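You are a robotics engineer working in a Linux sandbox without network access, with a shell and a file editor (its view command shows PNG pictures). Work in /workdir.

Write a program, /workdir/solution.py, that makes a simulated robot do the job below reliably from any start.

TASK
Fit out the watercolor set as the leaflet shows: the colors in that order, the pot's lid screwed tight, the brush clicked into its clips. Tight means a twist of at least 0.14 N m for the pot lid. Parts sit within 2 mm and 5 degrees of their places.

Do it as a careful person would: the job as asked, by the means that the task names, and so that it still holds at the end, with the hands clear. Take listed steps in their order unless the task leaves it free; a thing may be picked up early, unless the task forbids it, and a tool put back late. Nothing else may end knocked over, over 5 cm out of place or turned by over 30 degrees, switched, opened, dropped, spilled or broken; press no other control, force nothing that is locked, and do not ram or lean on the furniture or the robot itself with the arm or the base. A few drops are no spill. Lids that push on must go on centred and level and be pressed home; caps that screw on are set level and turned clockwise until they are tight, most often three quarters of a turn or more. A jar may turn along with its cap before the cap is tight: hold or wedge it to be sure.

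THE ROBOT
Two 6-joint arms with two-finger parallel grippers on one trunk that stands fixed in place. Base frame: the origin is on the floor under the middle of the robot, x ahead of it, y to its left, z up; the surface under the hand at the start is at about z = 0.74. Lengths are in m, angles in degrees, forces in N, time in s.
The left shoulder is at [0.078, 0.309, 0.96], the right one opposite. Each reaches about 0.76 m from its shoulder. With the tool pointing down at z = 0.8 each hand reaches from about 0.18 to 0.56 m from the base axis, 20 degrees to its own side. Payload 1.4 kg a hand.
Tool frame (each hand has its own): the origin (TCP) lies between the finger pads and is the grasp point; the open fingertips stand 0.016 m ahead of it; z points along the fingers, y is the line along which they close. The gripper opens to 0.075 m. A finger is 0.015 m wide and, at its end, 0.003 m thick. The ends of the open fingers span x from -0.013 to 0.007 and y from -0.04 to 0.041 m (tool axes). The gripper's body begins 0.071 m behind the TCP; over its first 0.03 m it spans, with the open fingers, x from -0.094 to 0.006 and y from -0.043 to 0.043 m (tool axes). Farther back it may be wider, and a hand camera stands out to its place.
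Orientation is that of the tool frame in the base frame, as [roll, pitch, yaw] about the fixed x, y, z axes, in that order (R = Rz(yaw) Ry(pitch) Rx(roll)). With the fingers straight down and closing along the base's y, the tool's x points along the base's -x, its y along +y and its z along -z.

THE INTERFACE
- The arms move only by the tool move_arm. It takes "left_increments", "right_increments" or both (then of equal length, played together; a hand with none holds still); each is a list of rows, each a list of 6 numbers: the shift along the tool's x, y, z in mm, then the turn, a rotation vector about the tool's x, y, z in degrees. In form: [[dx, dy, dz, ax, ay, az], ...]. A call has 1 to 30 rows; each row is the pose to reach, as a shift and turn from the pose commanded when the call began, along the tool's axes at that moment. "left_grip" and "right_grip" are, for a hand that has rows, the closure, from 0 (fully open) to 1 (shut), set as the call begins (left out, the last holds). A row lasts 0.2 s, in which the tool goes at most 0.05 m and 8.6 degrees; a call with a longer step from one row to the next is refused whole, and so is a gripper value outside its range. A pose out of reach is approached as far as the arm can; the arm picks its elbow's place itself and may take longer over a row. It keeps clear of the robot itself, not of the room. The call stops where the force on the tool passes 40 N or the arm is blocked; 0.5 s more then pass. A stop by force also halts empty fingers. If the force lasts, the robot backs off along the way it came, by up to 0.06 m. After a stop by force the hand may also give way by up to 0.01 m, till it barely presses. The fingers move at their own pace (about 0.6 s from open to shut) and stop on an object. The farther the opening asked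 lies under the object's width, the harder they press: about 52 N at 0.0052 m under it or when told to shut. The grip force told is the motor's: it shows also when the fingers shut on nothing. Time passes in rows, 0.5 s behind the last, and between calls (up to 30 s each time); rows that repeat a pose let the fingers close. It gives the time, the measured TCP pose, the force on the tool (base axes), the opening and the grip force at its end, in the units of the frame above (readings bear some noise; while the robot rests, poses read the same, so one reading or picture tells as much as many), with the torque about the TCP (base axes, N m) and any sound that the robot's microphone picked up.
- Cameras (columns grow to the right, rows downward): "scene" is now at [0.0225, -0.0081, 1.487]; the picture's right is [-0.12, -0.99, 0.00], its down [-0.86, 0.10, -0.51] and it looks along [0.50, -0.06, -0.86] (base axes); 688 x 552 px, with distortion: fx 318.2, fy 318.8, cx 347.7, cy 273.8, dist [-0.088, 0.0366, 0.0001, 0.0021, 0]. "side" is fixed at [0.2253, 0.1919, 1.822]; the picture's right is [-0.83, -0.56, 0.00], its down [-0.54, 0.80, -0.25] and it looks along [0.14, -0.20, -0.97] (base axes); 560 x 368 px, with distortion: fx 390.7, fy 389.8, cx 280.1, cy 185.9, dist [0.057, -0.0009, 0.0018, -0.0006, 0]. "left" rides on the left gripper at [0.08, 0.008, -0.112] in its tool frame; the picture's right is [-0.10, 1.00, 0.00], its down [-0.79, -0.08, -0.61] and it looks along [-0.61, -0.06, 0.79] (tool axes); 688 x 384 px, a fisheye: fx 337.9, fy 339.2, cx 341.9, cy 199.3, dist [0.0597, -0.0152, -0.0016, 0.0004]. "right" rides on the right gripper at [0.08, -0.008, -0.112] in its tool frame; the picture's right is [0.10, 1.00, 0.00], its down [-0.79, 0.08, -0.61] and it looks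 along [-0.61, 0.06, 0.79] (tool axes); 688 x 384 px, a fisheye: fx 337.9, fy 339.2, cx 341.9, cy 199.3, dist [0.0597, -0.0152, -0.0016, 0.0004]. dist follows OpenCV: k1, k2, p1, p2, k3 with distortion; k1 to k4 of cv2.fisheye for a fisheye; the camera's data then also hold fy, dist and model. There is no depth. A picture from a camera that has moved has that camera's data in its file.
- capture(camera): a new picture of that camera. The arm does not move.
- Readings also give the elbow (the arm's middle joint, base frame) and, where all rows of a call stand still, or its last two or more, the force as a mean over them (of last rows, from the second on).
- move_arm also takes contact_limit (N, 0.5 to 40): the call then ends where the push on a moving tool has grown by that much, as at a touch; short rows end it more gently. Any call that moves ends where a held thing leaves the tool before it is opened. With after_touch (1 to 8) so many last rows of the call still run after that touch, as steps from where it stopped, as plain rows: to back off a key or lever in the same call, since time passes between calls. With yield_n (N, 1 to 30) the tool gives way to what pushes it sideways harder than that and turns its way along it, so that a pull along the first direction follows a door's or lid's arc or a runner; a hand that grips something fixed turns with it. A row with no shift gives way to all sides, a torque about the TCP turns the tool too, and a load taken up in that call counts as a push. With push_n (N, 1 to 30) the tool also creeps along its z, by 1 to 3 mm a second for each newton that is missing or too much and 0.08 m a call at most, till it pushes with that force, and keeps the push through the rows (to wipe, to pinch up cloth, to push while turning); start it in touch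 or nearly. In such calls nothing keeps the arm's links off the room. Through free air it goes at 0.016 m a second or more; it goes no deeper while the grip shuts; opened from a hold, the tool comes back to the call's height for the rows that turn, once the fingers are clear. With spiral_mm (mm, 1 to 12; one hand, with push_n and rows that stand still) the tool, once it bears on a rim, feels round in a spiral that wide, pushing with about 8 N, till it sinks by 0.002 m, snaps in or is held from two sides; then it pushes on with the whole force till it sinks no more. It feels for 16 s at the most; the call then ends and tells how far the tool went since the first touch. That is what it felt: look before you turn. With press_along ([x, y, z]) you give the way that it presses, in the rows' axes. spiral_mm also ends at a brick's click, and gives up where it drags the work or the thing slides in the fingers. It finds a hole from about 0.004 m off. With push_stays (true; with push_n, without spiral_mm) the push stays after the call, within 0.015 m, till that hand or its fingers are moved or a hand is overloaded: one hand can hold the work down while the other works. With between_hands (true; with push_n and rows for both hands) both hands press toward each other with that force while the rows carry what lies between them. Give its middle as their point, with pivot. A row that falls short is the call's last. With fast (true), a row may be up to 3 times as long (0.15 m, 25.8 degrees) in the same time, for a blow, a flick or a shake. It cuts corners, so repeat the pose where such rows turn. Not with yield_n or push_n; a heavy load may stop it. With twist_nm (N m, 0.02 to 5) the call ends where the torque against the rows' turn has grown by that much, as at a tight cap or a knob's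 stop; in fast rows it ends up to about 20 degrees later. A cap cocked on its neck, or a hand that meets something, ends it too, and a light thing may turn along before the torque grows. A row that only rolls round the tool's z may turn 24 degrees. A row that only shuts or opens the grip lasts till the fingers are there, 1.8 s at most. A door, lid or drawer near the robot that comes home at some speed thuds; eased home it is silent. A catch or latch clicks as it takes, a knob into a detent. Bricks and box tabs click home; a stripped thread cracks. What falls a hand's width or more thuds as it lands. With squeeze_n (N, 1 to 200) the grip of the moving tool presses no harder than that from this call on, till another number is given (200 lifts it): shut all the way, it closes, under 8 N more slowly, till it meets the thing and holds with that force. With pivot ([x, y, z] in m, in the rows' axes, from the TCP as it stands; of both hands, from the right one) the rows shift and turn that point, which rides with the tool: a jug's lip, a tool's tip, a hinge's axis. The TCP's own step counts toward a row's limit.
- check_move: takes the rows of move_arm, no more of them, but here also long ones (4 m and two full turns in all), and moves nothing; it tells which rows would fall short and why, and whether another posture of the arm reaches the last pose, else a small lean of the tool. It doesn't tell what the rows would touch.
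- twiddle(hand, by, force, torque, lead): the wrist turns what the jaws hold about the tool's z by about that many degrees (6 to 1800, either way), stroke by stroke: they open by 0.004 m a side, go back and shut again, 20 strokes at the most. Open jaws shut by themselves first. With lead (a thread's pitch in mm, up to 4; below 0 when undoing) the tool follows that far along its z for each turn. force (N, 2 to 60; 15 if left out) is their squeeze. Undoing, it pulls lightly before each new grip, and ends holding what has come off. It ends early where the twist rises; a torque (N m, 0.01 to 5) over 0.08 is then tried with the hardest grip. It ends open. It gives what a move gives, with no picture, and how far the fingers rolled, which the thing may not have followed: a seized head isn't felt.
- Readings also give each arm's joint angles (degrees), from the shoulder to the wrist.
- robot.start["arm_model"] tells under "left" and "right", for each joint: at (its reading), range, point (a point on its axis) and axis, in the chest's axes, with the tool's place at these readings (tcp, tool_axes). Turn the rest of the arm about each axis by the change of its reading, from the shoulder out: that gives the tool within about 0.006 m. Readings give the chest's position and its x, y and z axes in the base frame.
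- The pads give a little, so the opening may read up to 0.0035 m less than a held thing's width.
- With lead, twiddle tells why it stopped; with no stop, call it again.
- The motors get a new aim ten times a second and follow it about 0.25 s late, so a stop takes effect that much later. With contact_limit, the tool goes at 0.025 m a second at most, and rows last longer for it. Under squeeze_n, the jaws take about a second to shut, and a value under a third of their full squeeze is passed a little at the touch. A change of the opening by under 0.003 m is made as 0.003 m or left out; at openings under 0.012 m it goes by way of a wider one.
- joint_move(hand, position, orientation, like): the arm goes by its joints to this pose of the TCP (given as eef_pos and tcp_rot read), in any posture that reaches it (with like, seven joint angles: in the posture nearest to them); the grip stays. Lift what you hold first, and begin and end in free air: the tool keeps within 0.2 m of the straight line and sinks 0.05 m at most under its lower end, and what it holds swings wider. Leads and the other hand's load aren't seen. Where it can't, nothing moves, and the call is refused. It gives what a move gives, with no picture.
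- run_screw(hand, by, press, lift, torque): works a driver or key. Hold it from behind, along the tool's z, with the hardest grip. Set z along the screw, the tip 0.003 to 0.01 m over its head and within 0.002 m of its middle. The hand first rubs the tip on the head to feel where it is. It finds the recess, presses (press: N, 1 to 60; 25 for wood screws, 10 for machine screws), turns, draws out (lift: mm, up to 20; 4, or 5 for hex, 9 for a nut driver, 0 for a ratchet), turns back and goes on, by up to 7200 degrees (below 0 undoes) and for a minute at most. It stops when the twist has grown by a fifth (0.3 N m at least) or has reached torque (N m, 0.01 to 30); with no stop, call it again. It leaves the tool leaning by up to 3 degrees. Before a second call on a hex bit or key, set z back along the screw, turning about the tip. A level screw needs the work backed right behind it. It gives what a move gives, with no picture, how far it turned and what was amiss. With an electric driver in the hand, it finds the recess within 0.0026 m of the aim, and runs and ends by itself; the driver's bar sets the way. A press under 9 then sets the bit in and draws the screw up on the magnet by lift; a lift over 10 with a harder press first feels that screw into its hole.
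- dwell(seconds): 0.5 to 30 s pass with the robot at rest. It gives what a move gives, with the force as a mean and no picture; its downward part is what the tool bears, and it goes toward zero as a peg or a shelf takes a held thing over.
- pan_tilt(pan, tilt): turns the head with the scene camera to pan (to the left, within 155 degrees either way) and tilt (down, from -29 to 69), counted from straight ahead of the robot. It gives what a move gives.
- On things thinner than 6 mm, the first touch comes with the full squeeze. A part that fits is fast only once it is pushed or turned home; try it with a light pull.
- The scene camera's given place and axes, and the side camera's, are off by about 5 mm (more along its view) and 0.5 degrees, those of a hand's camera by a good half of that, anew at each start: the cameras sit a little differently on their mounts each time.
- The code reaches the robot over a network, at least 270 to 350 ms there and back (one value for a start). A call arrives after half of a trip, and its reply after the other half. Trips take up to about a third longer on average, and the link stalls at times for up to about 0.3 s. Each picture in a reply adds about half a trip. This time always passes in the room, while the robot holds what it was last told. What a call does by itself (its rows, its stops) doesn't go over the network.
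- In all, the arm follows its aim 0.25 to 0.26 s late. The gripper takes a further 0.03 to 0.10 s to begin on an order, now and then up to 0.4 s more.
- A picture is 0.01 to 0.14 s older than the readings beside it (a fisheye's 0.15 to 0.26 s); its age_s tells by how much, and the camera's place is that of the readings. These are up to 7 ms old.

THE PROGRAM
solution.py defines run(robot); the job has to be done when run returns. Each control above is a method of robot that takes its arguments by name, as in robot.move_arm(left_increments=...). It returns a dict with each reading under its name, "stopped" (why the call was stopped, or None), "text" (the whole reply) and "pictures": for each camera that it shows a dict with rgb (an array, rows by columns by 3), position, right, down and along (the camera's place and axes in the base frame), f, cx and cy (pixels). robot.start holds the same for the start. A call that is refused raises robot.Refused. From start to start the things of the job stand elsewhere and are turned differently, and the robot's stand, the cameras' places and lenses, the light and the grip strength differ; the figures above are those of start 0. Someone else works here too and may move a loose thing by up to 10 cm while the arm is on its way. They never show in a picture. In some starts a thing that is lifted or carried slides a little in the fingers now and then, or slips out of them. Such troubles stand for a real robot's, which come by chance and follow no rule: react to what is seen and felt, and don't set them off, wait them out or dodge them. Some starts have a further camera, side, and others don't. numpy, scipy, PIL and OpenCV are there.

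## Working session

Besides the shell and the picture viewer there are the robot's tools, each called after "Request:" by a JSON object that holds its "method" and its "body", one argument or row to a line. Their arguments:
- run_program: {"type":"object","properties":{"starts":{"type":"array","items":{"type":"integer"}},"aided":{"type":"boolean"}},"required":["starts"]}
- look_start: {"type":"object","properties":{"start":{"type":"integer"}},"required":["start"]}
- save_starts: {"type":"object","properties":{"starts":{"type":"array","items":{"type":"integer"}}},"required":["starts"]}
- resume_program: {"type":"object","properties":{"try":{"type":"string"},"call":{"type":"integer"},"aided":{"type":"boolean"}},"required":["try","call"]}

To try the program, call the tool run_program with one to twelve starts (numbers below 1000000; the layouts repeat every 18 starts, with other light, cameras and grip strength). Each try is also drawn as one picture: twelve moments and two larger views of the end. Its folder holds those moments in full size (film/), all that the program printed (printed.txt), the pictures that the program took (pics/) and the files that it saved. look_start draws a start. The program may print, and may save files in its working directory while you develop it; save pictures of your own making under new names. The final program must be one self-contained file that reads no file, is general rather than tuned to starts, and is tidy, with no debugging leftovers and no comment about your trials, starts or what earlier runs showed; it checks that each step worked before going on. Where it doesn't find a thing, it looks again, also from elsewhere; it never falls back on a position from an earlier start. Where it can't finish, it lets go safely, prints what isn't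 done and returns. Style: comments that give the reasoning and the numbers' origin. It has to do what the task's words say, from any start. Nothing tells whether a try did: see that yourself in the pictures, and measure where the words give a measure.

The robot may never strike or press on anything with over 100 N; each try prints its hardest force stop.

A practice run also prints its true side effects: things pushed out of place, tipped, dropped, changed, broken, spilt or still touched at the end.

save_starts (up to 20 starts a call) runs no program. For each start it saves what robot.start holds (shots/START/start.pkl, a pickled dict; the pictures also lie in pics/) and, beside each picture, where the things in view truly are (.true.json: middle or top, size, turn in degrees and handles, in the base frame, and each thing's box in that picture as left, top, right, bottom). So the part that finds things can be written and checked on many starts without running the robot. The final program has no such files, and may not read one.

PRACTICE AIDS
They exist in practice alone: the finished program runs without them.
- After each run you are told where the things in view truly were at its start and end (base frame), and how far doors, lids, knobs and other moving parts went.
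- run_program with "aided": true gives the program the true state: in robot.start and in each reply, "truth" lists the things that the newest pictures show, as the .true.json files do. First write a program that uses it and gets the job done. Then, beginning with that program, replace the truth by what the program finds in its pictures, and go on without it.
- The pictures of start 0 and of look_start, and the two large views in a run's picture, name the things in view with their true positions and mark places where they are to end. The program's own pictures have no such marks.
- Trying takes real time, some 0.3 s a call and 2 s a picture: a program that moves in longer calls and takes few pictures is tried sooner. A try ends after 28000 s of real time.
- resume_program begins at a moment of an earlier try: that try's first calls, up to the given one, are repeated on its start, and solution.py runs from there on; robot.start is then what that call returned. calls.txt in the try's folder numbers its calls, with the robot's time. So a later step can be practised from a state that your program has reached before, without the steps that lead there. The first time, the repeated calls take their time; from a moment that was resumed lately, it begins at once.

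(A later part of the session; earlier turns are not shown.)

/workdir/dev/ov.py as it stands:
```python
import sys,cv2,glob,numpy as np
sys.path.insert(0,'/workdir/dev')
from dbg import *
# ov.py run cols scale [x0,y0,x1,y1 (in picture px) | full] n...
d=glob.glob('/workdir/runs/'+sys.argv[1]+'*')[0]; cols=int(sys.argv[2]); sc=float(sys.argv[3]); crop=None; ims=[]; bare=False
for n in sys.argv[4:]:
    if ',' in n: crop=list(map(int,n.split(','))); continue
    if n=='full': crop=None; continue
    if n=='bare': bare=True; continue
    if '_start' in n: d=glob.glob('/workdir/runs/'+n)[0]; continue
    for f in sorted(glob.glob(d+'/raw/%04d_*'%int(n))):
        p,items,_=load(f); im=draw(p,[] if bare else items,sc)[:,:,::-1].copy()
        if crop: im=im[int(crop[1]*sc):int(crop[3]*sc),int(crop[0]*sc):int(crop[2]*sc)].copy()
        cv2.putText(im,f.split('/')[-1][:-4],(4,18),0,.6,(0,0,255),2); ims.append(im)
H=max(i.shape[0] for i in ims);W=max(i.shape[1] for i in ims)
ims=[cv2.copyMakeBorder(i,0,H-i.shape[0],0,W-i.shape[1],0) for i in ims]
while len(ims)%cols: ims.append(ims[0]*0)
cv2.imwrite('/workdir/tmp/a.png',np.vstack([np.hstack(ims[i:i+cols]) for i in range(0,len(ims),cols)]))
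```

```bash
cd /workdir && cat src/p8_bench.py
```

```text
# ----------------------------------------------------------------------------
# The bench: what is known about the scene, and looking at it
# ----------------------------------------------------------------------------

class Bench:
    def __init__(self, robot):
        self.robot = robot
        self.arms = [Arm(robot, name) for name in SIDE]
        self.busy = None            # the arm that is out over the table
        self.load = None            # the Transfer whose part it holds
        self.helper = None          # the other arm, while it is out too
        self.block = None
        self.block_lost = False
        self.fixed = Terrain()
        self.top = None             # the cells of the table's top
        self.parts = []
        self.chance = np.random.default_rng(0)      # so that a second look differs from the first

    def terrain(self, without=None):
        terrain = Terrain(self.fixed.heights).add(self.block, BLOCK.solids)
        for part in self.parts:
            if part is not without and part.T is not None:
                terrain.add(part.T, [CAKE_CORE] if part.seat is not None and part.shape is CAKE else part.shape.solids)
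        return terrain

    def unexplored(self):
        """The terrain where the loose things may be anywhere."""
        return Terrain(np.maximum(self.fixed.heights, TABLE + TALLEST))

    def screens(self, without=None):
        """The solids of the parts, which hide edges from the camera."""
        return [(part.T, solid) for part in self.parts if part.T is not None and part is not without
                and np.linalg.norm(part.centre - self.block[:3, 3]) < 0.15 for solid in part.shape.solids]

    # -- getting about

    @staticmethod
    def rest_pose(arm):
        return hand_pose((0.22, 0.5 * arm.side, 0.97), 50 * arm.side)

    def travel(self, arm, goal, terrain, **options):
        """Brings an arm and its load to a pose, once the other arm is out of its way."""
        if self.busy is not arm:
            self.park()
        self.busy = arm
        load = None if self.load is None else apply(self.load.held, footprint(self.load.part))
        arm.swing(route(arm, goal, terrain, load), **options)

    def reaches(self, arm, viewpoint, terrain):
        """Goes to one of several viewpoints, if there is a way to it."""
        try:
            self.travel(arm, viewpoint, terrain, opening=0.075)
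        except Trouble:
            if arm.astray:
                raise
            return False
        return True

    def park(self):
        arm = self.busy
        if arm is not None:
            # A load might slip out, so it stays low over the table.
            goal = self.rest_pose(arm) if self.load is None else hand_pose((0.42, 0.33 * arm.side, 0.86), 0)
            self.travel(arm, goal, self.unexplored() if self.top is None else self.terrain())
            arm.restart(arm.q)
            self.busy = None

    @staticmethod
    def airy(arm, poses, terrain, opening=0.075, margin=15 * MM):
        """Those of the poses that the arm can take with room to spare, and their joint angles."""
        poses = poses[arm.kin.room(arm.joints_for(poses)) > margin / (3 * MM)]
        points = np.vstack(hand_points(opening, arm.side))
        poses = poses[(terrain.clearance(poses, points, 1.6 * margin) > margin) & (clear_of_robot(poses, points) > 0.02)]
        return poses, arm.joints_for(poses)

    # -- looking

    def viewpoints(self, arm, target, terrain, distances=(0.21, 0.25, 0.29, 0.33)):
        """Poses from which the target shows clear of the fingers, and their joint angles."""
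        yaw, pitch, distance = grid(np.arange(-180, 180, 15), (-15, 0, 10, 20, 30, 40), distances).T
        poses = hand_pose((0, 0, 0), yaw, pitch)
        cameras = poses @ arm.lens
        sight = cameras[:, :3, :3] @ unit(np.array([0, -0.25, 1]))
        poses[:, :3, 3] = target - distance[:, None] * sight - cameras[:, :3, 3]
        return self.airy(arm, poses, terrain)

    def beside(self, arm, hand, part, opening, terrain):
        """A pose near the hand's and turned like it, from which the part shows at about 28 degrees to
        how it does from there. The two views tell its depth, and the arm's errors are alike in both."""
        steps = np.arange(-0.1, 0.101, 0.02)
        poses, _ = self.airy(arm, shifts(grid(steps, steps, (0.005, 0.025, 0.05))) @ hand, terrain, opening, 9 * MM)
        if not len(poses):
            return raised(hand, 0.01)
        view, corners = arm.view(opening), apply(part.T, part.corners)
        worth = np.array([view.worth(corners, T @ arm.lens).mean() for T in poses])
        # A long part's edges tell its depth only if the second view lies to its side.
        length = part.T[:3, np.ptp(part.corners, axis=0).argmax()] * (part.radius > 0.05)
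        sights = (np.r_[hand[None], poses] @ arm.lens)[:, :3, 3] - part.centre
        sights -= np.outer(sights @ length, length)
        parallax = angle_between(sights[1:], sights[0])
        return poses[np.argmax(worth * np.minimum(parallax, 28) - 30 * np.linalg.norm((poses - hand)[:, :3, 3], axis=1))]

    def survey(self, arm, spots, count, earlier=()):
        """Pictures that together best show what the earlier ones leave unseen of the spots."""
        terrain, view = self.unexplored(), arm.view(0.075)
        x, y, z, yaw, pitch = grid(np.arange(0.22, 0.7, 0.045), np.arange(-0.15, 0.5, 0.05) * arm.side, (0.86, 0.92),
                                   np.arange(-150, 151, 30), (-20, 0, 20, 35)).T
        poses = shifts(np.c_[x, y, z]) @ hand_pose((0, 0, 0), yaw, pitch)
        poses, q = self.airy(arm, poses[self.chance.random(len(poses)) < 0.5], terrain)
        worth = np.array([view.worth(spots, T @ arm.lens) for T in poses])
        seen, chosen, pictures = sum(picture.worth(spots) for picture in earlier), [], []
        for _ in range(count):
            chosen.append(np.exp(-seen - worth).sum(1).argmin())
            seen = seen + worth[chosen[-1]]
            worth[np.linalg.norm(poses[:, :3, 3] - poses[chosen[-1], :3, 3], axis=1) < 0.05] = 0
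        while chosen:
            nearest = min(chosen, key=lambda i: np.abs(q[i] - arm.q).max())
            chosen.remove(nearest)
            if self.reaches(arm, poses[nearest], terrain):
                pictures.append(arm.look())
                show("survey", pictures[-1])
        return pictures

    def table_spots(self):
        spots = grid(np.arange(0.17, 0.76, 0.03), np.arange(-0.51, 0.52, 0.03), [TABLE])
        off = self.fixed if self.top is None else Terrain(np.where(self.top, TABLE, 1))
        return spots[off.under(spots, 0) < TABLE + 0.01]

    def survey_side(self, arm, earlier):
        spots = self.table_spots()
        return self.survey(arm, spots[spots[:, 1] * arm.side > -0.04], 7, earlier)

    def sight(self, picture, screens):
        """The block's pose as a hand's picture shows it. The arms' errors come to some 3 mm and a degree,
        so a block that shows three times as far off has been moved."""
        fits = []
        shape = BLOCK.bearing([(part.seat, part.shape) for part in self.parts
                               if part.T is not None and part.seat is not None and part.shape in (RACK, CAKE)])
        for radii in ((10, 7, 5, 3, 2, 2), (4, 3, 2, 2), None):
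            fits.append(block_in_view(picture, self.block, 4, screens, shape) if radii is None else
                        Fit(shape, self.block, [picture], loosely(self.block, 4, 0.6), radii, screens, STEADY))
            # Where the load hides most of the block, a shadow may pass for an edge; so nearness counts too.
            fits[-1].merit = fits[-1].support - (np.linalg.norm((fits[-1].T - self.block)[:3, 3]) / 0.02) ** 2
            if fits[-1].merit > 0.7:
                break
        fit = max(fits, key=lambda f: f.merit)
        off = to_twist(inv(self.block) @ fit.T) / sigmas(1, 1)
        note("sight %.2f/%d" % (fit.support, fit.seen), off)
        if fit.support < 0.45 or np.linalg.norm(off[:3]) > 10 or np.linalg.norm(off[3:]) > 3.5:
            show("noblock", picture, (BLOCK, fit.T, screens))
            self.block_lost = True
            raise Trouble("the block doesn't show where it was")
        return fit.T

    # -- finding

    def find_block(self):
        """Looks for the block with the head's camera. Returns the picture that shows it."""
        self.park()
        for pan, tilt in ((0, 58), (-15, 50), (15, 50), (0, 66)):
            self.robot.pan_tilt(pan=pan, tilt=tilt)
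            scene = Picture(self.robot.capture(camera="scene")["pictures"]["scene"])
            fit = block_in_scene(scene)
            if fit is not None:
                break
        else:
            raise Trouble("the block is nowhere to be seen")
        T = shift(fit.T[0, 3], fit.T[1, 3], TABLE) @ rz(heading(fit.T[:3, 0]))
        note("block %.2f" % fit.support, T[:3, 3] / MM, heading(T[:3, 0]))
        show("scene", scene, (BLOCK, T))
        # The arms are calibrated against the first estimate, so that stands unless the block was moved.
        if self.block is None or np.abs(apply(T - self.block, BLOCK.solids[0].corners)).max() > 3.5 * MM:
            self.block = T
            for part in self.parts:
                if part.seat is not None:
                    part.T = T @ part.seat
        self.block_lost = False
        return scene

    def calibrate(self, arm):
        """Looks at the block from postures as unlike as can be, to learn where the hand truly is.
        Returns the pictures, or none if they don't agree."""
        terrain = self.unexplored()
        tried, sightings, pictures, arm.errors = [], [], [], Arm.USUAL
        for _ in range(8):
            poses, q = self.viewpoints(arm, self.block[:3, 3], terrain)
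            if tried:
                i = np.linalg.norm((q[:, None] - tried) * (2, 2, 2, 2, 2, 1), axis=-1).min(1).argmax()
            else:
                i = np.abs(q - np.median(q, 0)).sum(1).argmin()
            tried.append(q[i])
            if not self.reaches(arm, poses[i], terrain):
                continue
            first, picture = arm.picture is None, arm.look()
            if first:
                arm.lens = lens_from_fingers(arm.lens, [(picture, arm.opening)])
            fit = block_in_view(picture, self.block, 4 if sightings else 8)
            if fit.support > 0.55 and fit.seen > 100:
                seen = inv(picture.T) @ fit.T
                sightings.append((arm.q, arm.way, self.block @ inv(seen), adjoint(seen) @ fit.spread @ adjoint(seen).T))
                left_over = arm.calibrate(sightings)
                picture.T = sightings[-1][2]
                pictures.append(picture)
        note("calibrated", arm.name, len(sightings), left_over if sightings else "")
        return pictures if len(sightings) >= 5 and np.sort(left_over)[-2] < 2.5 else []

    def explore(self):
        """Calibrates each arm and looks over its side of the table. Then finds the boards and the parts."""
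        for arm in self.arms:
            arm.restart(arm.joints_for(self.rest_pose(arm)))
        self.fixed = furnishings(self.find_block())
        pictures = []
        for arm in self.arms:
            for _ in range(4):
                block, own = self.block, self.calibrate(arm)
                own += self.survey_side(arm, pictures + own) if own else []
                self.find_block()
                if own and self.block is block:
                    break
            else:
                raise Trouble("the %s hand's camera doesn't show the block" % arm.name)
            arm.green[:] = table_green(own)
            pictures += own
        self.map_table(pictures)
        keep("pictures", pictures, self)
        locate(self.parts, pictures, self.terrain(), self.top)
        for part in self.parts:
            if part.shape is BRUSH and part.T is not None and part.centre[2] > self.fixed.under(part.centre, 0) + 9 * MM:
                self.fixed.add(part.flat(part.T), RESTS)

    def map_table(self, pictures):
        """Notes the table's free top, the boards on it and the shirts' edges, which the head's picture missed."""
        plan = plan_view(pictures, TABLE + 8 * MM)
        _, patches = cv2.connectedComponents(opened((plan[..., 0] > 0.2) & (plan[..., 1] > 0.65), 6 * MM))
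        shirts = np.isin(patches, patches[self.fixed.heights > TABLE + 0.01]) & (patches > 0)
        self.fixed = Terrain(np.maximum(self.fixed.heights, Terrain(TABLE + np.float32(0.03) * shirts).grown_by(4 * MM)))
        self.top = table_top(plan) & (self.fixed.grown_by(12 * MM) < TABLE + 0.01)
        off_block = Terrain().add(self.block, BLOCK.solids).grown_by(8 * MM) < TABLE + MM
        for T, solids in boards_in(plan, self.top & off_block):
            self.fixed.add(T, solids)

    def find(self, part):
        """Looks for a lost part: round where it was last, then all over the table."""
        if part.last_seen is not None:
            spots = self.table_spots()
            spots = spots[np.linalg.norm((spots - part.last_seen)[:, :2], axis=1) < 0.13]
            arm = min(self.arms, key=lambda arm: np.linalg.norm(part.last_seen - arm.kin.foot) - 0.1 * (arm is self.busy))
            locate(self.parts, self.survey(arm, spots, 4), self.terrain(), self.top)
        if part.T is None:
            pictures = []
            for arm in sorted(self.arms, key=lambda arm: arm is not self.busy):
                pictures += self.survey_side(arm, pictures)
            for other in self.parts:
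                other.T = None if other.seat is None else other.T
            locate(self.parts, pictures, self.terrain(), self.top)
        if part.T is None:
            part.last_seen = None
            raise Trouble("the %s is nowhere to be seen" % part.name)
```

```bash
cd /workdir && python dev/ov.py 039_start199 1 1.5 4; ls runs/039_start199 runs/039_start199/pics | head -40; cat runs/039_start199/printed.txt | head -30
```

```text
runs/039_start199:
calls.txt
film
film.png
log.pkl
notes.txt
pics
printed.txt
raw
solution.py

runs/039_start199/pics:
000_left.json
000_left.png
000_right.json
000_right.png
000_scene.json
000_scene.png
000_side.json
000_side.png
004_scene.json
004_scene.png
006_left.json
006_left.png
009_left.json
009_left.png
012_left.json
012_left.png
016_left.json
016_left.png
019_left.json
019_left.png
023_left.json
023_left.png
027_left.json
027_left.png
031_left.json
031_left.png
036_scene.json
036_scene.png
Stopped: the left hand's camera doesn't show the block
Not done: the rack isn't in its place; the rack isn't in its place; the yellow cake isn't in its place; the orange cake isn't in its place; the red cake isn't in its place; the pink cake isn't in its place; the purple cake isn't in its place; the blue cake isn't in its place; the green cake isn't in its place; the brown cake isn't in its place; the pot isn't in its place; the lid isn't in its place; the dish isn't in its place; the brush isn't in its place; the lid isn't tight; the brush hasn't clicked in
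```

View /workdir/tmp/a.png

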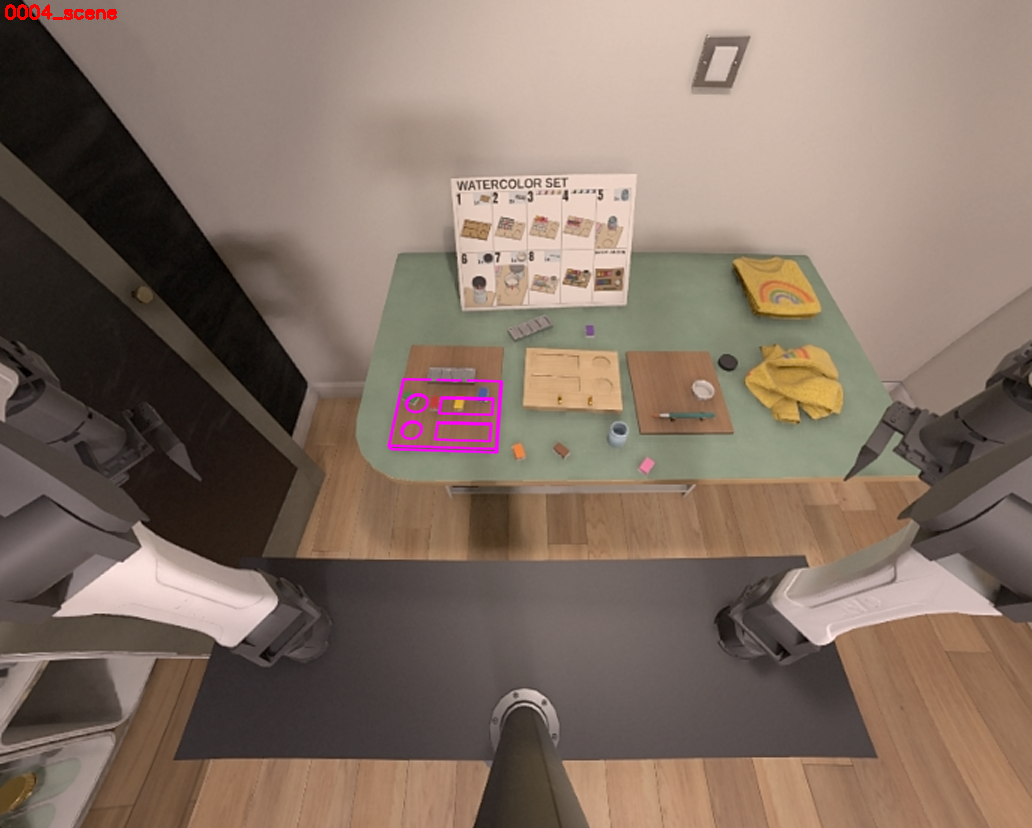

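```bash
cd /workdir && cat dev/dbg.py | head -150; ls shots | wc -l; ls runs | wc -l; ls dev; sed -n 1,140p src/p1_base.py
```

```text
"""development harness: logging, overlays, checkpoints"""
import lib, pickle, cv2, numpy as np, time, os, gzip, traceback
from lib import *
from kin0 import Log
np.set_printoptions(precision=1,suppress=True,linewidth=220)
F=[None]; R=[None]; T0=time.time()
def note(*w):
    if F[0] is None: F[0]=open('notes.txt','a')
    print('[%d]'%(R[0].n if R[0] else 0),*w,file=F[0],flush=True)
NAMES={id(getattr(lib,n)):n for n in('BLOCK','RACK','CAKE','POT','LID','DISH','BRUSH','JAR')}
for n in ('BLOCK','RACK','CAKE','POT','LID','DISH','BRUSH','JAR'):
    lib.__dict__.update({'_S%s%d'%(n,k):s for k,s in enumerate(getattr(lib,n).solids)}); NAMES.update({id(s):'_S%s%d'%(n,k) for k,s in enumerate(getattr(lib,n).solids)})
for k,v in FINGER_SOLIDS.items():
    for i,s in enumerate(v): lib.__dict__['_F%d%d'%(k,i)]=s; NAMES[id(s)]='_F%d%d'%(k,i)
def _get(p): 
    d={k:v for k,v in p.__dict__.items() if k not in('smooth','grain','open_view')}; return d
def _set(p,d): p.__dict__.update(d)
Picture.__getstate__=_get; Picture.__setstate__=_set
Picture.__copy__=lambda p:(lambda q:(q.__dict__.update(p.__dict__),q)[1])(Picture.__new__(Picture))
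Terrain.__getstate__=lambda t:dict(heights=t.heights,grown={})
class P(pickle.Pickler):
    def persistent_id(s,o):
        if isinstance(o,(Log,Replay)): return 'robot'
        return NAMES.get(id(o))
class Un(pickle.Unpickler):
    def persistent_load(s,k): return R[0] if k=='robot' else getattr(lib,k)
def dump(o,f):
    with gzip.open(f,'wb',1) as h: P(h).dump(o)
def load(f): return Un(gzip.open(f,'rb')).load()
def draw(p,items,k=2):
    im=cv2.resize(p.rgb,None,fx=k,fy=k,interpolation=cv2.INTER_CUBIC); im=np.clip(255*(im/255.)**.75,0,255).astype(np.uint8)
    for it,col in zip(items,((255,0,255),(0,255,255),(255,255,0),(255,0,0))):
        pts=find_edges(it[0],it[1],p,2,it[2] if len(it)>2 else ())[0]
        for u in p.project(apply(it[1],pts)) if len(pts) else []:
            cv2.circle(im,tuple(np.round(((u+.5)*k-.5)*16).astype(int).tolist()),12,col,-1,cv2.LINE_AA,4)
    return im
def show(tag,p,*items):
    os.makedirs('raw',exist_ok=True); dump((p,items,R[0].last.get('truth')),'raw/%04d_%s.pkl'%(R[0].n,tag))
def wrap(robot):
    R[0]=Log(robot); return R[0]
def mark(job,name):
    dump((R[0].n,job),'ck_%04d.pkl'%R[0].n); note('MARK',name,'real %.0f'%(time.time()-T0),'clock',R[0].__dict__.get('clock'))
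def restore(path):
    n,job=load(path)
    if R[0]: R[0].n=n
    new=Job.__new__(Job); fresh={p.name:p for p in [make_rack(),make_pot(),make_lid(),make_jar(),make_dish(),make_brush()]+[make_cake(*c) for c in {**WARM,**COOL}.items()]}
    for old in set(job.parts+[job.pot,job.lid,job.jar]):
        for k,v in fresh[old.name].__dict__.items():
            if k not in('T','seat','last_seen') and not k.startswith('state_') or k not in old.__dict__: setattr(old,k,v)
    job.helper=job.__dict__.get('helper')
    for a in job.arms: a.kin.low=np.maximum(a.kin.low,rad([-95,-60,32,-88,12,-118])); a.kin.high=np.minimum(a.kin.high,rad([95,118,168,88,168,118]))
    return job
KEY={'rack':'pan rack','cake':'watercolor cake','pot':'water pot','lid':'pot lid','dish':'mixing dish','brush':'travel brush'}
def truth(job,part,seat):
    """nearest true thing of that kind, in the true block frame"""
    tr=R[0].last.get('truth')
    if not tr: return
    b=[t for t in tr if 'block' in t['name']]
    if not b: return
    b=b[0]; B=shift(*b['centre'][:2],.74)@rz(b['yaw']); want=apply(seat,part.middle if part.shape is not JAR else (0,0,.023))
    if part.shape is BRUSH: want=np.array([-.010,-.064,.028])
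    c=[(apply(inv(B),np.array(t['centre']))-want,t) for t in tr if KEY[part.name.split()[-1]]==t['name']]
    if c:
        d,t=min(c,key=lambda e:np.linalg.norm(e[0])); note('TRUE',part.name,d*1e3,'tilt',t['tilt'],'yaw',round((t['yaw']-b['yaw']+90)%180-90,1),t['foot_top_z'])
lib.note=note; lib.show=show; lib.truth=truth; lib.mark=mark
def tr(*names):
    for t in R[0].last.get('truth') or []:
        if any(n in t['name'] for n in names) and 'board' not in t['name']: note('   T',t['name'],t['centre'],'yaw',t['yaw'],'tilt',t['tilt'],t['foot_top_z'],{k:v for k,v in t.items() if k not in('name','centre','yaw','tilt','foot_top_z','box','size')} or '')
def extra(reply):
    return [l for l in reply['text'].split('\n') if not l.startswith(('left_','right_','clock','chest','head','right joints','left joints'))]
def guarded(f):
    try: f()
    except Exception: note('CRASH',traceback.format_exc())
    note('END real %.0f'%(time.time()-T0))
class Done(BaseException): pass
class Replay:
    """plays a run's log back, for offline debugging"""
    class Refused(Exception): pass
    def __init__(s,run):
        import kin0
        from PIL import Image
        s.d='/workdir/runs/'+run; s.L=kin0.readlog(s.d); s.start=s.L[0][2]; s.files={n:c['file'] for n,_,c,_,_ in kin0.shots(s.d)}; s.i=0; s.n=0; s.last={}
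        s.first=s.L[1][2]['n']-1
    def __getattr__(s,name):
        def f(**kw):
            from PIL import Image
            s.i+=1
            if s.i>=len(s.L): raise Done()
            nm,_,r=s.L[s.i]; s.n=r['n']
            if nm!=name: print('replay parts at',s.n,nm,name); raise Done()
            if name=='capture': r['pictures'][kw['camera']]['rgb']=np.array(Image.open(s.files[r['n']]))
            s.last=r
            return r
        return f
def replay(run):
    import sys
    F[0]=sys.stdout; R[0]=Replay(run); lib.show=lambda *a:None; lib.mark=lambda *a:None
    return R[0]
def resume(run,n):
    """the job at the last checkpoint before call n, with the log set to play on from there"""
    import glob
    rp=replay(run); f=[f for f in sorted(glob.glob(rp.d+'/ck_*')) if int(f[-8:-4])<=n][-1]
    job=restore(f); rp.i=rp.n-rp.first; return job
def keep(tag,*things): dump((things,R[0].last.get('truth'),R[0].start.get('truth')),'keep_%04d_%s.pkl'%(R[0].n,tag))
lib.keep=keep; lib.SETBACKS=Trouble
class Capped(BaseException): pass
CAP=[1e9,1e9]; TROUBLES=[0]
_note=note
def note(*w):
    _note(*w)
    if w and w[0]=='TROUBLE': TROUBLES[0]+=1
    if time.time()-T0>CAP[0] or TROUBLES[0]>CAP[1]: CAP[:]=1e9,1e9; raise Capped()
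lib.note=note
def guarded(f,seconds=1e9,troubles=1e9):
    CAP[:]=seconds,troubles
    try: f()
    except Capped: note('CAPPED')
    except Exception: note('CRASH',traceback.format_exc())
    note('END real %.0f'%(time.time()-T0))
18
123
__pycache__
b1.py
blk0.py
cl.py
dbg.py
driver_full.py
ends.py
full.py
h1.py
kin0.py
l1.py
leaf.py
lib.py
lib021.py
lint.py
meas.py
mem.py
mont.py
no.py
ov.py
s1.py
smoke.py
t1.py
t10.py
t11.py
t12.py
t13.py
t14.py
t15.py
t16.py
t2.py
t3.py
t4.py
t5.py
t6.py
t7.py
t8.py
t9.py
tb.py
tt.py
tz.py
u1.py
u10.py
u2.py
u3.py
u4.py
u5.py
u6.py
u7.py
u8.py
u9.py
v1.py
v2.py
v3.py
v4.py
v5.py
v6.py
v7.py
v8.py
v9.py
vis0.py
w1.py
w2.py
w3.py
w4.py
w5.py
x1.py
x2.py
x3.py
x4.py
x5.py
x6.py
x7.py
x8.py
x9.py
xa.py
xb.py
xc.py
xd.py
xe.py
xf.py
xg.py
xh.py
xi.py
xj.py
xk.py
xl.py
xm.py
xn.py
xo.py
xp.py
xq.py
xr.py
xs.py
xs2.py
xs3.py
xs4.py
xs5.py
xt.py
xu.py
xv.py
xw.py
y1.py
y2.py
y3.py
y4.py
y5.py
y6.py
z1.py
z2.py
z3.py
z4.py
z5.py
z6.py
z7.py
z8.py
z9.py
"""Fits out the watercolor set as its leaflet shows: racks, warm cakes, cool cakes, pot, lid, dish, brush.

The seats leave under a millimetre a side, while the fingers lie several millimetres and degrees from
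where they are read. So everything is done relative to what the hand cameras show:

1. The head's camera finds the block. Each arm is calibrated against it and then looks its side of the
   table over. Parts are found by their colours and placed by fitting their edges.
2. A part is looked at once more just before it is taken, and again between the fingers. Where no single
   grasp suits both its place and its seat, it is set down and taken anew on the way.
3. It enters its seat tilted, corner first, so that the seat's own walls guide it. A close look from two
   sides then tells whether it is home; if not, it is taken and set again.
4. The lid is run down on the block and tightened between both hands, by the twist that the wrist feels.
   The brush is pressed till its clips are heard to snap.

Lengths are in metres unless marked as mm, and poses are 4 x 4 matrices in the robot's base frame.
"""

from copy import copy
from functools import cached_property, lru_cache

import cv2
import numpy as np
from scipy.optimize import least_squares
from scipy.spatial import ConvexHull
from scipy.spatial.transform import Rotation

inv = np.linalg.inv
rad = np.radians
MM = 0.001
TABLE = 0.74                # the table's height; the calibration makes it exact
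UP = np.array([0.0, 0.0, 1.0])
SIDE = {"left": 1, "right": -1}


class Trouble(Exception):
    """A step didn't work out. The hand is safe; the caller may look again and retry."""


# A fit or a search that has nothing to work on ends in one of numpy's errors, and is retried likewise.
SETBACKS = (Trouble, ValueError, IndexError)


# ----------------------------------------------------------------------------
# Rigid motions, as 4 x 4 matrices
# ----------------------------------------------------------------------------

def pose(rotation=None, position=(0, 0, 0)):
    T = np.eye(4)
    if rotation is not None:
        T[:3, :3] = rotation
    T[:3, 3] = position
    return T


def shift(x, y=None, z=None):
    return pose(None, x if y is None else (x, y, z))


def shifts(offsets):
    T = np.tile(np.eye(4), np.shape(offsets)[:-1] + (1, 1))
    T[..., :3, 3] = offsets
    return T


def turn(axis, angle):
    """Turn about a coordinate axis (0, 1, 2) by an angle or an array of angles (radians)."""
    angle = np.asarray(angle, float)
    T = np.zeros(angle.shape + (4, 4))
    i, j = (axis + 1) % 3, (axis + 2) % 3
    T[..., axis, axis] = T[..., 3, 3] = 1
    T[..., i, i] = T[..., j, j] = np.cos(angle)
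    T[..., j, i] = np.sin(angle)
    T[..., i, j] = -np.sin(angle)
    return T


def rx(degrees):
    return turn(0, rad(degrees))


def ry(degrees):
    return turn(1, rad(degrees))


def rz(degrees):
    return turn(2, rad(degrees))


def from_twist(v):
    """A pose from a shift and a rotation vector (or many from many)."""
    T = shifts(v[..., :3])
    T[..., :3, :3] = Rotation.from_rotvec(v[..., 3:]).as_matrix()
    return T


def to_twist(T):
    return np.concatenate([T[..., :3, 3], Rotation.from_matrix(T[..., :3, :3]).as_rotvec()], -1)


def adjoint(T):
    """Carries twists from a frame at T into the frame that T is given in."""
    R = T[:3, :3]
    return np.block([[R, np.cross(np.eye(3), T[:3, 3]) @ R], [np.zeros((3, 3)), R]])


def apply(T, points):
    return np.asarray(points) @ np.swapaxes(T[..., :3, :3], -1, -2) + T[..., None, :3, 3].reshape(
        T.shape[:-2] + (1,) * (np.ndim(points) > 1) + (3,))


def unit(v):
    return v / (np.linalg.norm(v, axis=-1, keepdims=True) + 1e-12)


def about(point, T):
    """The motion T, taken about a point in place of the origin."""
    return shift(point) @ T @ shift(-np.asarray(point))


def heading(v):
    return np.degrees(np.arctan2(v[..., 1], v[..., 0]))


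def angle_between(a, b):
    return np.degrees(np.arccos(np.clip(np.sum(unit(a) * unit(b), -1), -1, 1)))


def aligning(a, b):
    """The least turn that takes the direction a to b."""
    return from_twist(np.r_[0, 0, 0, unit(np.cross(a, b)) * rad(angle_between(a, np.asarray(b)))])


def raised(T, height):
    return shift(0, 0, height) @ T


def sigmas(shift_mm, turn_deg):
    """Six standard deviations of a pose, from one or three of each kind."""
    return np.r_[np.broadcast_to(shift_mm, 3) * MM, rad(np.broadcast_to(turn_deg, 3))]
```

```bash
cd /workdir && sed -n 140,260p src/p1_base.py; sed -n 120,273p src/p2_shape.py
```

```text
DOWN = pose(np.diag([-1.0, 1.0, -1.0]))     # fingers down, camera on the -x side


def hand_pose(position, yaw, pitch=0.0, roll=0.0):
    """Fingers down, then leaning by pitch toward the heading yaw, then rolled about their axis."""
    return shift(position) @ rz(yaw) @ ry(-pitch) @ DOWN @ rz(roll)


# ----------------------------------------------------------------------------
# Pictures
# ----------------------------------------------------------------------------

class Picture:
    """A picture with its lens. `T` is the best estimate of the camera's pose."""

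    def __init__(self, data):
        self.rgb = np.asarray(data["rgb"])[:, :, :3]
        self.height, self.width = self.rgb.shape[:2]
        u, _, v = np.linalg.svd(np.array([data["right"], data["down"], data["along"]], float).T)
        self.T = pose(u @ v, data["position"])
        self.K = np.array([[data["f"], 0, data["cx"]], [0, data.get("fy", data["f"]), data["cy"]], [0, 0, 1]], float)
        self.fisheye = data.get("model") == "fisheye"
        self.dist = np.array(data.get("dist", [0.0] * 5), float)
        self.green = np.zeros(3)    # the table's tones in this camera
        self.robot = []             # (pose in the camera's frame, Solid) of the fingers
        self.border = np.zeros((self.height, self.width), np.uint8)     # 1 where the gripper's body shows

    def pixels(self, points):
        """Pixels of points given in the camera's frame."""
        x, y, z = points[..., 0], points[..., 1], points[..., 2]
        k = self.dist
        if self.fisheye:
            r = np.hypot(x, y) + 1e-12
            theta = np.arctan2(r, z)
            t = np.minimum(theta * theta, 3.0)
            gain = theta * (1 + t * (k[0] + t * (k[1] + t * (k[2] + t * k[3])))) / r
            a, b = gain * x, gain * y
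        else:
            z = np.maximum(z, 0.01)
            x, y = x / z, y / z
            t = np.minimum(x * x + y * y, 3.0)
            gain = 1 + t * (k[0] + t * (k[1] + t * k[4]))
            a = gain * x + 2 * k[2] * x * y + k[3] * (t + 2 * x * x)
            b = gain * y + 2 * k[3] * x * y + k[2] * (t + 2 * y * y)
        return np.stack([self.K[0, 0] * a + self.K[0, 2], self.K[1, 1] * b + self.K[1, 2]], -1)

    def project(self, points):
        """Pixels of points given in the base frame."""
        return self.pixels(apply(inv(self.T), points))

    def shows(self, pixels, margin=3):
        u, v = np.round(pixels[..., 0]).astype(int), np.round(pixels[..., 1]).astype(int)
        inside = (u >= margin) & (u < self.width - margin) & (v >= margin) & (v < self.height - margin)
        return inside & (self.border[np.clip(v, 0, self.height - 1), np.clip(u, 0, self.width - 1)] == 0)

    def worth(self, spots, T=None):
        """How well a hand's camera (where it was, or at T) shows each spot: 1 from 0.25 m straight above."""
        T = self.T if T is None else T
        pixels = self.pixels(apply(inv(T), spots))
        sight = T[:3, 3] - spots
        distance = np.linalg.norm(sight, axis=-1)
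        in_view = self.shows(pixels, 20) & (sample(self.open_view, pixels) > 0.5)
        return in_view * sight[:, 2] / distance * 0.25 / np.maximum(distance, 0.2)

    @cached_property
    def open_view(self):
        """1 at the pixels that don't show the gripper."""
        mask = self.border.copy()
        for T, solid in self.robot:
            self.cover(apply(T, solid.outline), mask, grow=3)
        return (mask == 0).astype(np.uint8)

    @property
    @lru_cache(8)       # a survey has 30 pictures, but only a few are worked on at a time
    def smooth(self):
        return cv2.GaussianBlur(self.rgb.astype(np.float32), (0, 0), 0.6)

    def tones_at(self, pixels):
        return tones(sample(self.smooth, pixels)) - self.green

    @property
    @lru_cache(8)
    def grain(self):
        """Edge strength (0 to 1) times the cosine and sine of twice its direction, for each pixel."""
        light = np.log(cv2.GaussianBlur(self.smooth, (0, 0), 0.8) + 15)
        gx, gy = (cv2.Sobel(light, cv2.CV_32F, dx, 1 - dx) / 8 for dx in (1, 0))
        xx, yy, xy = (gx * gx).sum(2), (gy * gy).sum(2), (gx * gy).sum(2)
        return np.dstack([xx - yy, 2 * xy]) / (xx + yy + 0.05 ** 2)[..., None]

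    def cover(self, points, mask, grow=0):
        """Marks the convex hull of points (camera's frame) in a mask."""
        hull = cv2.convexHull(np.round(np.clip(self.pixels(points), -2000, 2000) * 8).astype(np.int32))
        cv2.fillConvexPoly(mask, hull, 1, shift=3)
        if grow:
            cv2.polylines(mask, [hull], True, 1, 2 * grow, shift=3)
        return mask


def tones(rgb):
    """Log red over green, log green over blue and log lightness. Shadows hardly change the first two."""
    light = np.log(np.maximum(rgb, 0) + 3.0)
    return np.stack([light[..., 0] - light[..., 1], light[..., 1] - light[..., 2], light.mean(-1)], -1)


def sample(image, pixels, method=cv2.INTER_LINEAR):
    """The image's values at pixels (any shape, last axis u, v)."""
    flat = pixels.reshape(-1, 2).astype(np.float32)
    count = len(flat)
    grid = np.resize(flat, (count // 512 + 1, 512, 2))      # remap wants a 2-D map of modest size
    values = cv2.remap(image, grid, None, method, borderMode=cv2.BORDER_REPLICATE)
    return values.reshape(-1, *image.shape[2:])[:count].reshape(pixels.shape[:-1] + image.shape[2:])
        return whole

    @cached_property
    def table(self):
        return np.vstack(self.samples)

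    def edges(self, eye, stride=1):
        """The edge points, their directions and whether each shows from the eye (or from each of many)."""
        table = self.table[::stride]
        points, along, kind, window = table[:, 0:3], table[:, 3:6], table[:, 18], table[:, 19:]
        sight = eye[..., None, :] - points
        first, second = ((sight * table[:, k:k + 3]).sum(-1) > 0 for k in (12, 15))
        shown = np.where(kind > 0, first | second, np.where(kind < 0, first & second, first != second))
        rise = (window[:, 2] - points[:, 2]) / np.maximum(sight[..., 2], 1e-6)
        through = np.abs(points[:, :2] + rise[..., None] * sight[..., :2] - window[:, :2]) / window[:, 3:5]
        shown &= (window[:, 2] == 0) | (np.where(window[:, 5] > 0, np.hypot(*np.moveaxis(through, -1, 0)),
                                                 through.max(-1)) < 0.96)
        points, along = np.broadcast_to(points, sight.shape), np.broadcast_to(along, sight.shape)
        if self.cones:
            # A cone's outline lies where the line of sight grazes it.
            r, z, slope, side = np.array(self.cones)[::stride].T
            x, y, height = (eye[..., k, None] for k in range(3))
            cosine = (r + slope * (height - z)) / (np.hypot(x, y) + 1e-9)
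            a = np.arctan2(y, x) + side * np.arccos(np.clip(cosine, -1, 1))
            points = np.concatenate([points, np.stack([r * np.cos(a), r * np.sin(a), z + 0 * a], -1)], -2)
            along = np.concatenate([along, unit(np.stack([slope * np.cos(a), slope * np.sin(a), 1 + 0 * a], -1))], -2)
            shown = np.concatenate([shown, np.abs(cosine) < 0.8], -1)
        return points, along, shown


# ----------------------------------------------------------------------------
# Fitting shapes to pictures
# ----------------------------------------------------------------------------

def edge_pixels(picture, T, points, along):
    """The pixels of edge points of a thing at T (camera's frame), and the edge's normal at each."""
    pixels = picture.pixels(apply(T, points))
    way = unit(picture.pixels(apply(T, points + 0.1 * MM * along)) - pixels)
    return pixels, np.stack([-way[..., 1], way[..., 0]], -1)


def likeness(shape, poses, picture, blur=1.0, stride=2):
    """For each of many poses, how well the picture's edges run along the shape's (-1 to 1)."""
    grain = cv2.GaussianBlur(picture.grain, (0, 0), blur) * picture.open_view[..., None]
    scores = []
    for batch in np.array_split(inv(picture.T) @ poses, len(poses) // 500 + 1):
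        points, along, shown = shape.edges(inv(batch)[:, :3, 3], stride)
        pixels, normal = edge_pixels(picture, batch, points, along)
        found = sample(grain, pixels) * picture.shows(pixels)[..., None]
        match = found[..., 0] * (2 * normal[..., 0] ** 2 - 1) + found[..., 1] * 2 * normal[..., 0] * normal[..., 1]
        scores.append((match * shown).sum(-1) / (shown.sum(-1) + 1))
    return np.concatenate(scores)


def find_edges(shape, T, picture, radius, screens):
    """Looks across each visible edge of a thing at T for the picture's edge, within radius pixels.
    Returns the edge points, the pixels found, the normals there, the contrasts and the weights."""
    seen = inv(picture.T) @ T
    eye = inv(seen)[:3, 3]
    points, along, shown = shape.edges(eye)
    pixels, normal = edge_pixels(picture, seen, points, along)
    shown = shown & picture.shows(pixels)

    # An edge beside a face that shows only 1 to 3 pixels wide blurs into its neighbour.
    weight = np.ones(len(points))
    table, count = shape.table, len(shape.table)
    for wing, face in ((6, 12), (9, 15)):
        across = picture.pixels(apply(seen, table[:, :3] + table[:, wing:wing + 3])) - pixels[:count]
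        width = np.abs((across * normal[:count]).sum(-1))
        facing = ((eye - table[:, :3]) * table[:, face:face + 3]).sum(-1) > 0
        weight[:count][facing & (width > 0.8) & (width < 2.8) & (table[:, 18] != 0)] = 0.25

    # The places of things that lie on the shape are known less well, and they aren't to hide their own edges.
    guest = np.arange(len(points)) >= len(points) - shape.guests
    weight[guest] *= 0.5
    probes = points + guest[:, None] * 2 * MM * UP

    others = [(inv(seen) @ where, solid) for where, solid in picture.robot]
    others += [(inv(T) @ where, solid) for where, solid in screens] + [(np.eye(4), s) for s in shape.screens]
    for where, solid in others:
        back = inv(where)
        shown[shown] = ~solid.hides(apply(back, eye), apply(back, probes[shown]), 0.8 * MM)
    points, pixels, normal, weight = points[shown], pixels[shown], normal[shown], weight[shown]
    if not len(points):
        return points, pixels, normal, weight, weight

    steps = np.arange(-radius - 1, radius + 1.1, 0.5)
    beside = np.array([-1.5, 0, 1.5])[:, None, None, None] * (normal[:, None, ::-1] * [1, -1])
    profile = sample(picture.smooth, pixels[:, None] + steps[:, None] * normal[:, None] + beside,
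                     cv2.INTER_CUBIC).mean(0)
    contrast = np.linalg.norm(profile[:, :-2] - profile[:, 2:], axis=-1) / (profile.mean((1, 2))[:, None] + 10)
    steps = steps[1:-1]
    peak = np.pad((contrast[:, 1:-1] >= contrast[:, :-2]) & (contrast[:, 1:-1] > contrast[:, 2:]), ((0, 0), (1, 1)))
    best = np.clip((peak * np.sqrt(contrast) * np.exp(-0.5 * (steps / (0.7 * radius)) ** 2)).argmax(1), 1, len(steps) - 2)
    rows = np.arange(len(best))
    before, top, after = (contrast[rows, best + k] for k in (-1, 0, 1))
    offset = steps[best] + np.clip(0.25 * (before - after) / np.minimum(before - 2 * top + after, -1e-9), -0.5, 0.5)
    return points, pixels + offset[:, None] * normal, normal, top * peak[rows, best], weight


STEADY = sigmas(0.01, 0.01)


class Fit:
    """Fits a shape's pose to its edges in several pictures.

    prior is a pose and its information matrix (for twists in the thing's frame). Each picture's
    camera may be off by wobble; the pose that results is the one that suits the last picture.
    support is the share of visible edge points that have an edge within a pixel, seen their number."""

    def __init__(self, shape, T, pictures, prior, radii=(5, 3, 2, 2), screens=(), wobble=sigmas(0.7, 0.15)):
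        count = len(pictures)
        slack = np.zeros((count, 6))
        for radius in radii:
            found = [find_edges(shape, T @ from_twist(s), p, radius, screens) for p, s in zip(pictures, slack)]
            for _ in range(3):
                A = np.diag(np.r_[np.zeros(6), np.tile(wobble ** -2.0, count)])
                A[:6, :6] = prior[1]
                b = -A @ np.r_[to_twist(inv(prior[0]) @ T), slack.ravel()]
                self.hits = []
                for i, (picture, (points, pixels, normal, contrast, weight)) in enumerate(zip(pictures, found)):
                    seen = inv(picture.T) @ T @ from_twist(slack[i])
                    nudged = apply(seen, points + 0.01 * MM * np.r_[[np.zeros(3)], np.eye(3)][:, None])
                    miss = ((picture.pixels(nudged) - pixels) * normal).sum(-1)
                    slope = (miss[1:] - miss[0]).T / (0.01 * MM)
                    J, miss = np.c_[slope, np.cross(points, slope)], miss[0]
                    # Neighbouring points share their errors, hence the generous 0.8 pixels.
                    clear = np.clip(contrast / 0.08 - 0.3, 0, 1)
                    w = weight * clear / (1 + (miss / max(0.4, radius / 4)) ** 2) / 0.8 ** 2
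                    for one in (0, 6 + 6 * i):
                        b[one:one + 6] -= J.T @ (w * miss)
                        for other in (0, 6 + 6 * i):
                            A[one:one + 6, other:other + 6] += J.T @ (w[:, None] * J)
                    self.hits.append((weight @ (clear * np.exp(-0.5 * (miss / 0.7) ** 2)), weight.sum()))
                step = np.linalg.solve(A, b)
                T, slack = T @ from_twist(step[:6]), slack + step[6:].reshape(-1, 6)
        self.T = T @ from_twist(slack[-1])
        last = np.c_[np.eye(6), np.zeros((6, 6 * count - 6)), np.eye(6)]
        self.spread = last @ inv(A) @ last.T
        good, self.seen = np.sum(self.hits, 0)
        self.support = good / (self.seen + 5)
        self.last_support = self.hits[-1][0] / (self.hits[-1][1] + 3)


def loosely(T, shift_mm=30, turn_deg=30):
    """A prior round a pose."""
    return T, np.diag(sigmas(shift_mm, turn_deg) ** -2.0)


def grid(*axes):
    """Every combination of the values of the axes, one to a row."""
    return np.stack(np.meshgrid(*axes, indexing="ij"), -1).reshape(-1, len(axes))
```

```bash
cd /workdir && cat dev/meas.py; ls shots shots/0 shots/0/pics; ls runs/038_start180; grep -l block_in_scene dev/*.py; cat dev/vis0.py | head -30; cat src/p3_models.py | head -60
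```

```text
"""end states (mm, deg): start: block x y yaw | racks | cakes | pot dish brush -> distance from their places"""
import sys,numpy as np
C=(-37.4,-12.5,12.5,37.4)
for line in sys.stdin:
    if not line.strip(): continue
    v=np.array(line.replace('|',' ').split(),float); s=int(v[0]); b=v[1:4]; P=v[4:].reshape(-1,2)
    want=np.array([(-37.8,43.9),(-37.8,-16.1)]+[(-37.8+x,y) for y in (43.9,-16.1) for x in C]+[(66,43.9),(66,-20),(-10,-64)])
    best=None
    for yaw in b[2]+np.linspace(-.5,.5,11):      # the block's turn is told to the degree only
        c,n=np.cos(np.radians(yaw)),np.sin(np.radians(yaw)); Q=(P-b[:2])@np.array([[c,-n],[n,c]])
        if Q[0,1]<Q[1,1]: Q[[0,1]]=Q[[1,0]]
        e=np.linalg.norm(Q-want,axis=1)
        if best is None or (e**2).sum()<(best[0]**2).sum(): best=e,Q-want
    print(s,np.round(best[0],1),'brush',np.round(best[1][-1],1))
shots:
0
1
10
11
12
13
14
15
16
17
2
3
4
5
6
7
8
9

shots/0:
pics
start.pkl

shots/0/pics:
000_left.json
000_left.png
000_left.true.json
000_right.json
000_right.png
000_right.true.json
000_scene.json
000_scene.png
000_scene.true.json
000_side.json
000_side.png
000_side.true.json
calls.txt
film
film.png
pics
printed.txt
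solution.py
dev/lib.py
dev/lib021.py
dev/u10.py
dev/u3.py
dev/u9.py
import numpy as np, cv2
from kin0 import *
class Cam:
    def __init__(s,c):
        s.c=c
        s.rgb=c['rgb'] if 'rgb' in c else cv2.imread(c['file'])[:,:,::-1].copy()
        R=np.array([c['right'],c['down'],c['along']]).T; u,_,v=np.linalg.svd(R)
        s.T=pose(u@v,c['position']); s.fx,s.fy,s.cx,s.cy=c['f'],c['fy'],c['cx'],c['cy']; s.k=np.array(c['dist']); s.fish=c['model']=='fisheye'
        s.h,s.w=s.rgb.shape[:2]
    def px(s,X):
        x,y,z=X[...,0],X[...,1],X[...,2]; k=s.k
        if s.fish:
            r=np.hypot(x,y)+1e-12; t=np.arctan2(r,z); t2=np.minimum(t*t,3.)
            g=t*(1+t2*(k[0]+t2*(k[1]+t2*(k[2]+t2*k[3]))))/r
            a,b=g*x,g*y
        else:
            x=x/z;y=y/z;r2=x*x+y*y;g=1+r2*(k[0]+r2*(k[1]+r2*k[4]))
            a=x*g+2*k[2]*x*y+k[3]*(r2+2*x*x);b=y*g+k[2]*(r2+2*y*y)+2*k[3]*x*y
        return np.stack([s.fx*a+s.cx,s.fy*b+s.cy],-1)
    def ray(s,uv):
        uv=np.asarray(uv,float).reshape(-1,1,2); K=np.array([[s.fx,0,s.cx],[0,s.fy,s.cy],[0,0,1]])
        p=cv2.fisheye.undistortPoints(uv,K,s.k) if s.fish else cv2.undistortPoints(uv,K,s.k)
        d=np.c_[p.reshape(-1,2),np.ones(len(p))]; return d/np.linalg.norm(d,axis=1)[:,None]
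def app(T,P): return np.asarray(P)@T[:3,:3].T+T[:3,3]
inv=np.linalg.inv
def vec2T(v): return pose(Rot.from_rotvec(v[3:6]).as_matrix(),v[:3])
def T2vec(T): return np.r_[T[:3,3],Rot.from_matrix(T[:3,:3]).as_rotvec()]
def ortho(cam,Tco,z,xr,yr,res=0.0002):
    xs=np.arange(xr[0],xr[1],res); ys=np.arange(yr[1],yr[0],-res)
    X,Y=np.meshgrid(xs,ys); uv=cam.px(app(Tco,np.stack([X,Y,0*X+z],-1))).astype(np.float32)
# ----------------------------------------------------------------------------
# The things of the job and the gripper, as measured in the hand cameras' pictures (mm)
# ----------------------------------------------------------------------------

POCKETS = ((-37.8, 43.9), (-37.8, -16.1))
POT_RECESS, DISH_RECESS = (66.0, 43.9), (66.0, -20.0)
CELLS, WALLS = (-37.4, -12.5, 12.5, 37.4), (-25.0, 0.0, 25.0)
CLIPS = ((-28.0, -64.0), (36.0, -64.0))
BRUSH_PLACE = (10.0, -64.0, 29.0)   # the middle of its handle; the leaflet shows the bristles toward -x
BLOCK_TOP, BLOCK_FLOOR, RACK_FLOOR = 16.5, 12.3, 8.3
LID_SET, LID_DOWN, PITCH = 40.5, 35.5, 3.0      # the lid's edge over the pot's foot, and the thread's pitch


def block_shape():
    clips = [box((x - 4, x + 4), (y - 8.3, y + 8.3), (BLOCK_TOP, 29.5)) for x, y in CLIPS]
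    shape = Shape(box((-105, 105), (-80, 80), (0, BLOCK_TOP)), *clips)
    shape.screens = clips
    shape.sweep([(-9, 1.5), (0, 1.5), (0, BLOCK_TOP), (-9, BLOCK_TOP)], "^^", (105, 80), step=4)
    hollow = np.array([(9, BLOCK_TOP), (0, BLOCK_TOP), (0, BLOCK_FLOOR), (-9, BLOCK_FLOOR)])
    for centre in POCKETS:
        shape.sweep(hollow, "^v", (53.7, 19.75), centre, step=4)
    shape.sweep(hollow + (19.8, 0), "^v", None, POT_RECESS, step=4)
    return shape.sweep(hollow + (21.9, 0), "^v", None, DISH_RECESS, step=4)


def rack_shape():
    shape = Shape(box((-53, 53), (-19, 19), (0, 13)))
    shape.sweep([(-5, 0.4), (0, 0.4), (0, 12.9), (-3, 12.9)], "^^", (52.6, 18.8), step=3)
    for x in CELLS:
        shape.sweep([(4, 12.9), (0, 12.9), (0, RACK_FLOOR), (-8, RACK_FLOOR)], "^v", (10.65, 15.9), (x, 0), step=3)
    return shape


# The edges are bevelled, so they show about 0.5 mm inside the solids.
BLOCK, RACK = block_shape(), rack_shape()
CAKE = Shape(box((-9.5, 9.5), (-15, 15), (0, 14))).sweep(
    [(-5, 0.5), (0, 0.5), (0, 8), (-0.66, 13.3), (-8, 13.3)], "^v^", (9.45, 14.85), step=2)
CAKE_CORE = box((-6, 6), (-15, 15), (0, 14))        # what is in the way of fingers that go between cakes
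POT = Shape(drum((19, 0), (19, 46))).sweep(
    [(0, 0), (17.6, 0), (19.05, 2), (19.05, 35), (17.5, 36), (17.5, 45.8), (14.25, 45.8), (14.25, 4)], "^~..^^")
LID = Shape(drum((21.5, 0), (21.5, 13))).sweep([(10, 0.5), (21.5, 0.5), (21.2, 12.4), (0, 12.4)], "^^")
# The jar is the pot with its lid screwed down.
JAR = Shape(drum((19, 0), (19, LID_DOWN)), drum((21.5, LID_DOWN), (21.5, LID_DOWN + 13)))
JAR.sweep([(0, 0), (17.6, 0), (19.05, 2), (19.05, LID_DOWN - 3)], "~~")
JAR.sweep(np.array([(10, 0.5), (21.5, 0.5), (21.2, 12.4), (0, 12.4)]) + (0, LID_DOWN), "^^")
JAR.screens = [drum((17, 2), (17, LID_DOWN)), drum((19.5, LID_DOWN + 2), (19.5, LID_DOWN + 11))]
DISH = Shape(drum((21, 0), (24, 19))).sweep(
    [(10, 0.7), (20.5, 0.7), (22.6, 13.7), (24, 18.1), (22.25, 18.1), (18.1, 3.1), (0, 3.1)], "^.^^v")
# The brush's z runs along it, from the middle of the handle toward the bristles.
BRUSH = Shape(drum((5, -50), (5, 50), (3.5, 80), (1, 89))).sweep(
    [(0, -50.3), (3, -50.3), (5, -47), (5, 50), (3.4, 69), (3.6, 74), (0.5, 89), (0, 89)], "~~vv..", step=1.8)
BRUSH.sweep([(0, -50), (3.8, -50), (4.5, -47)], "^", step=0.7)      # its end tells where it is lengthwise
# It comes on two rests, which hold it this high over the table.
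RESTS, RESTS_TOP = [box((-1, 1), (-9, 9), (z - 5, z + 5)) for z in (-28, 36)], 16

# A finger's sections in the hand's frame: z, x of its back, thickness. Its front is at x = 7.
FINGER = np.array([(15.85, -4.2, 2.75), (0, -18.1, 5.6), (-10.84, -24.6, 7.5), (-25, -34, 13.4), (-62, -80, 26)])


def finger_solids(side):
```

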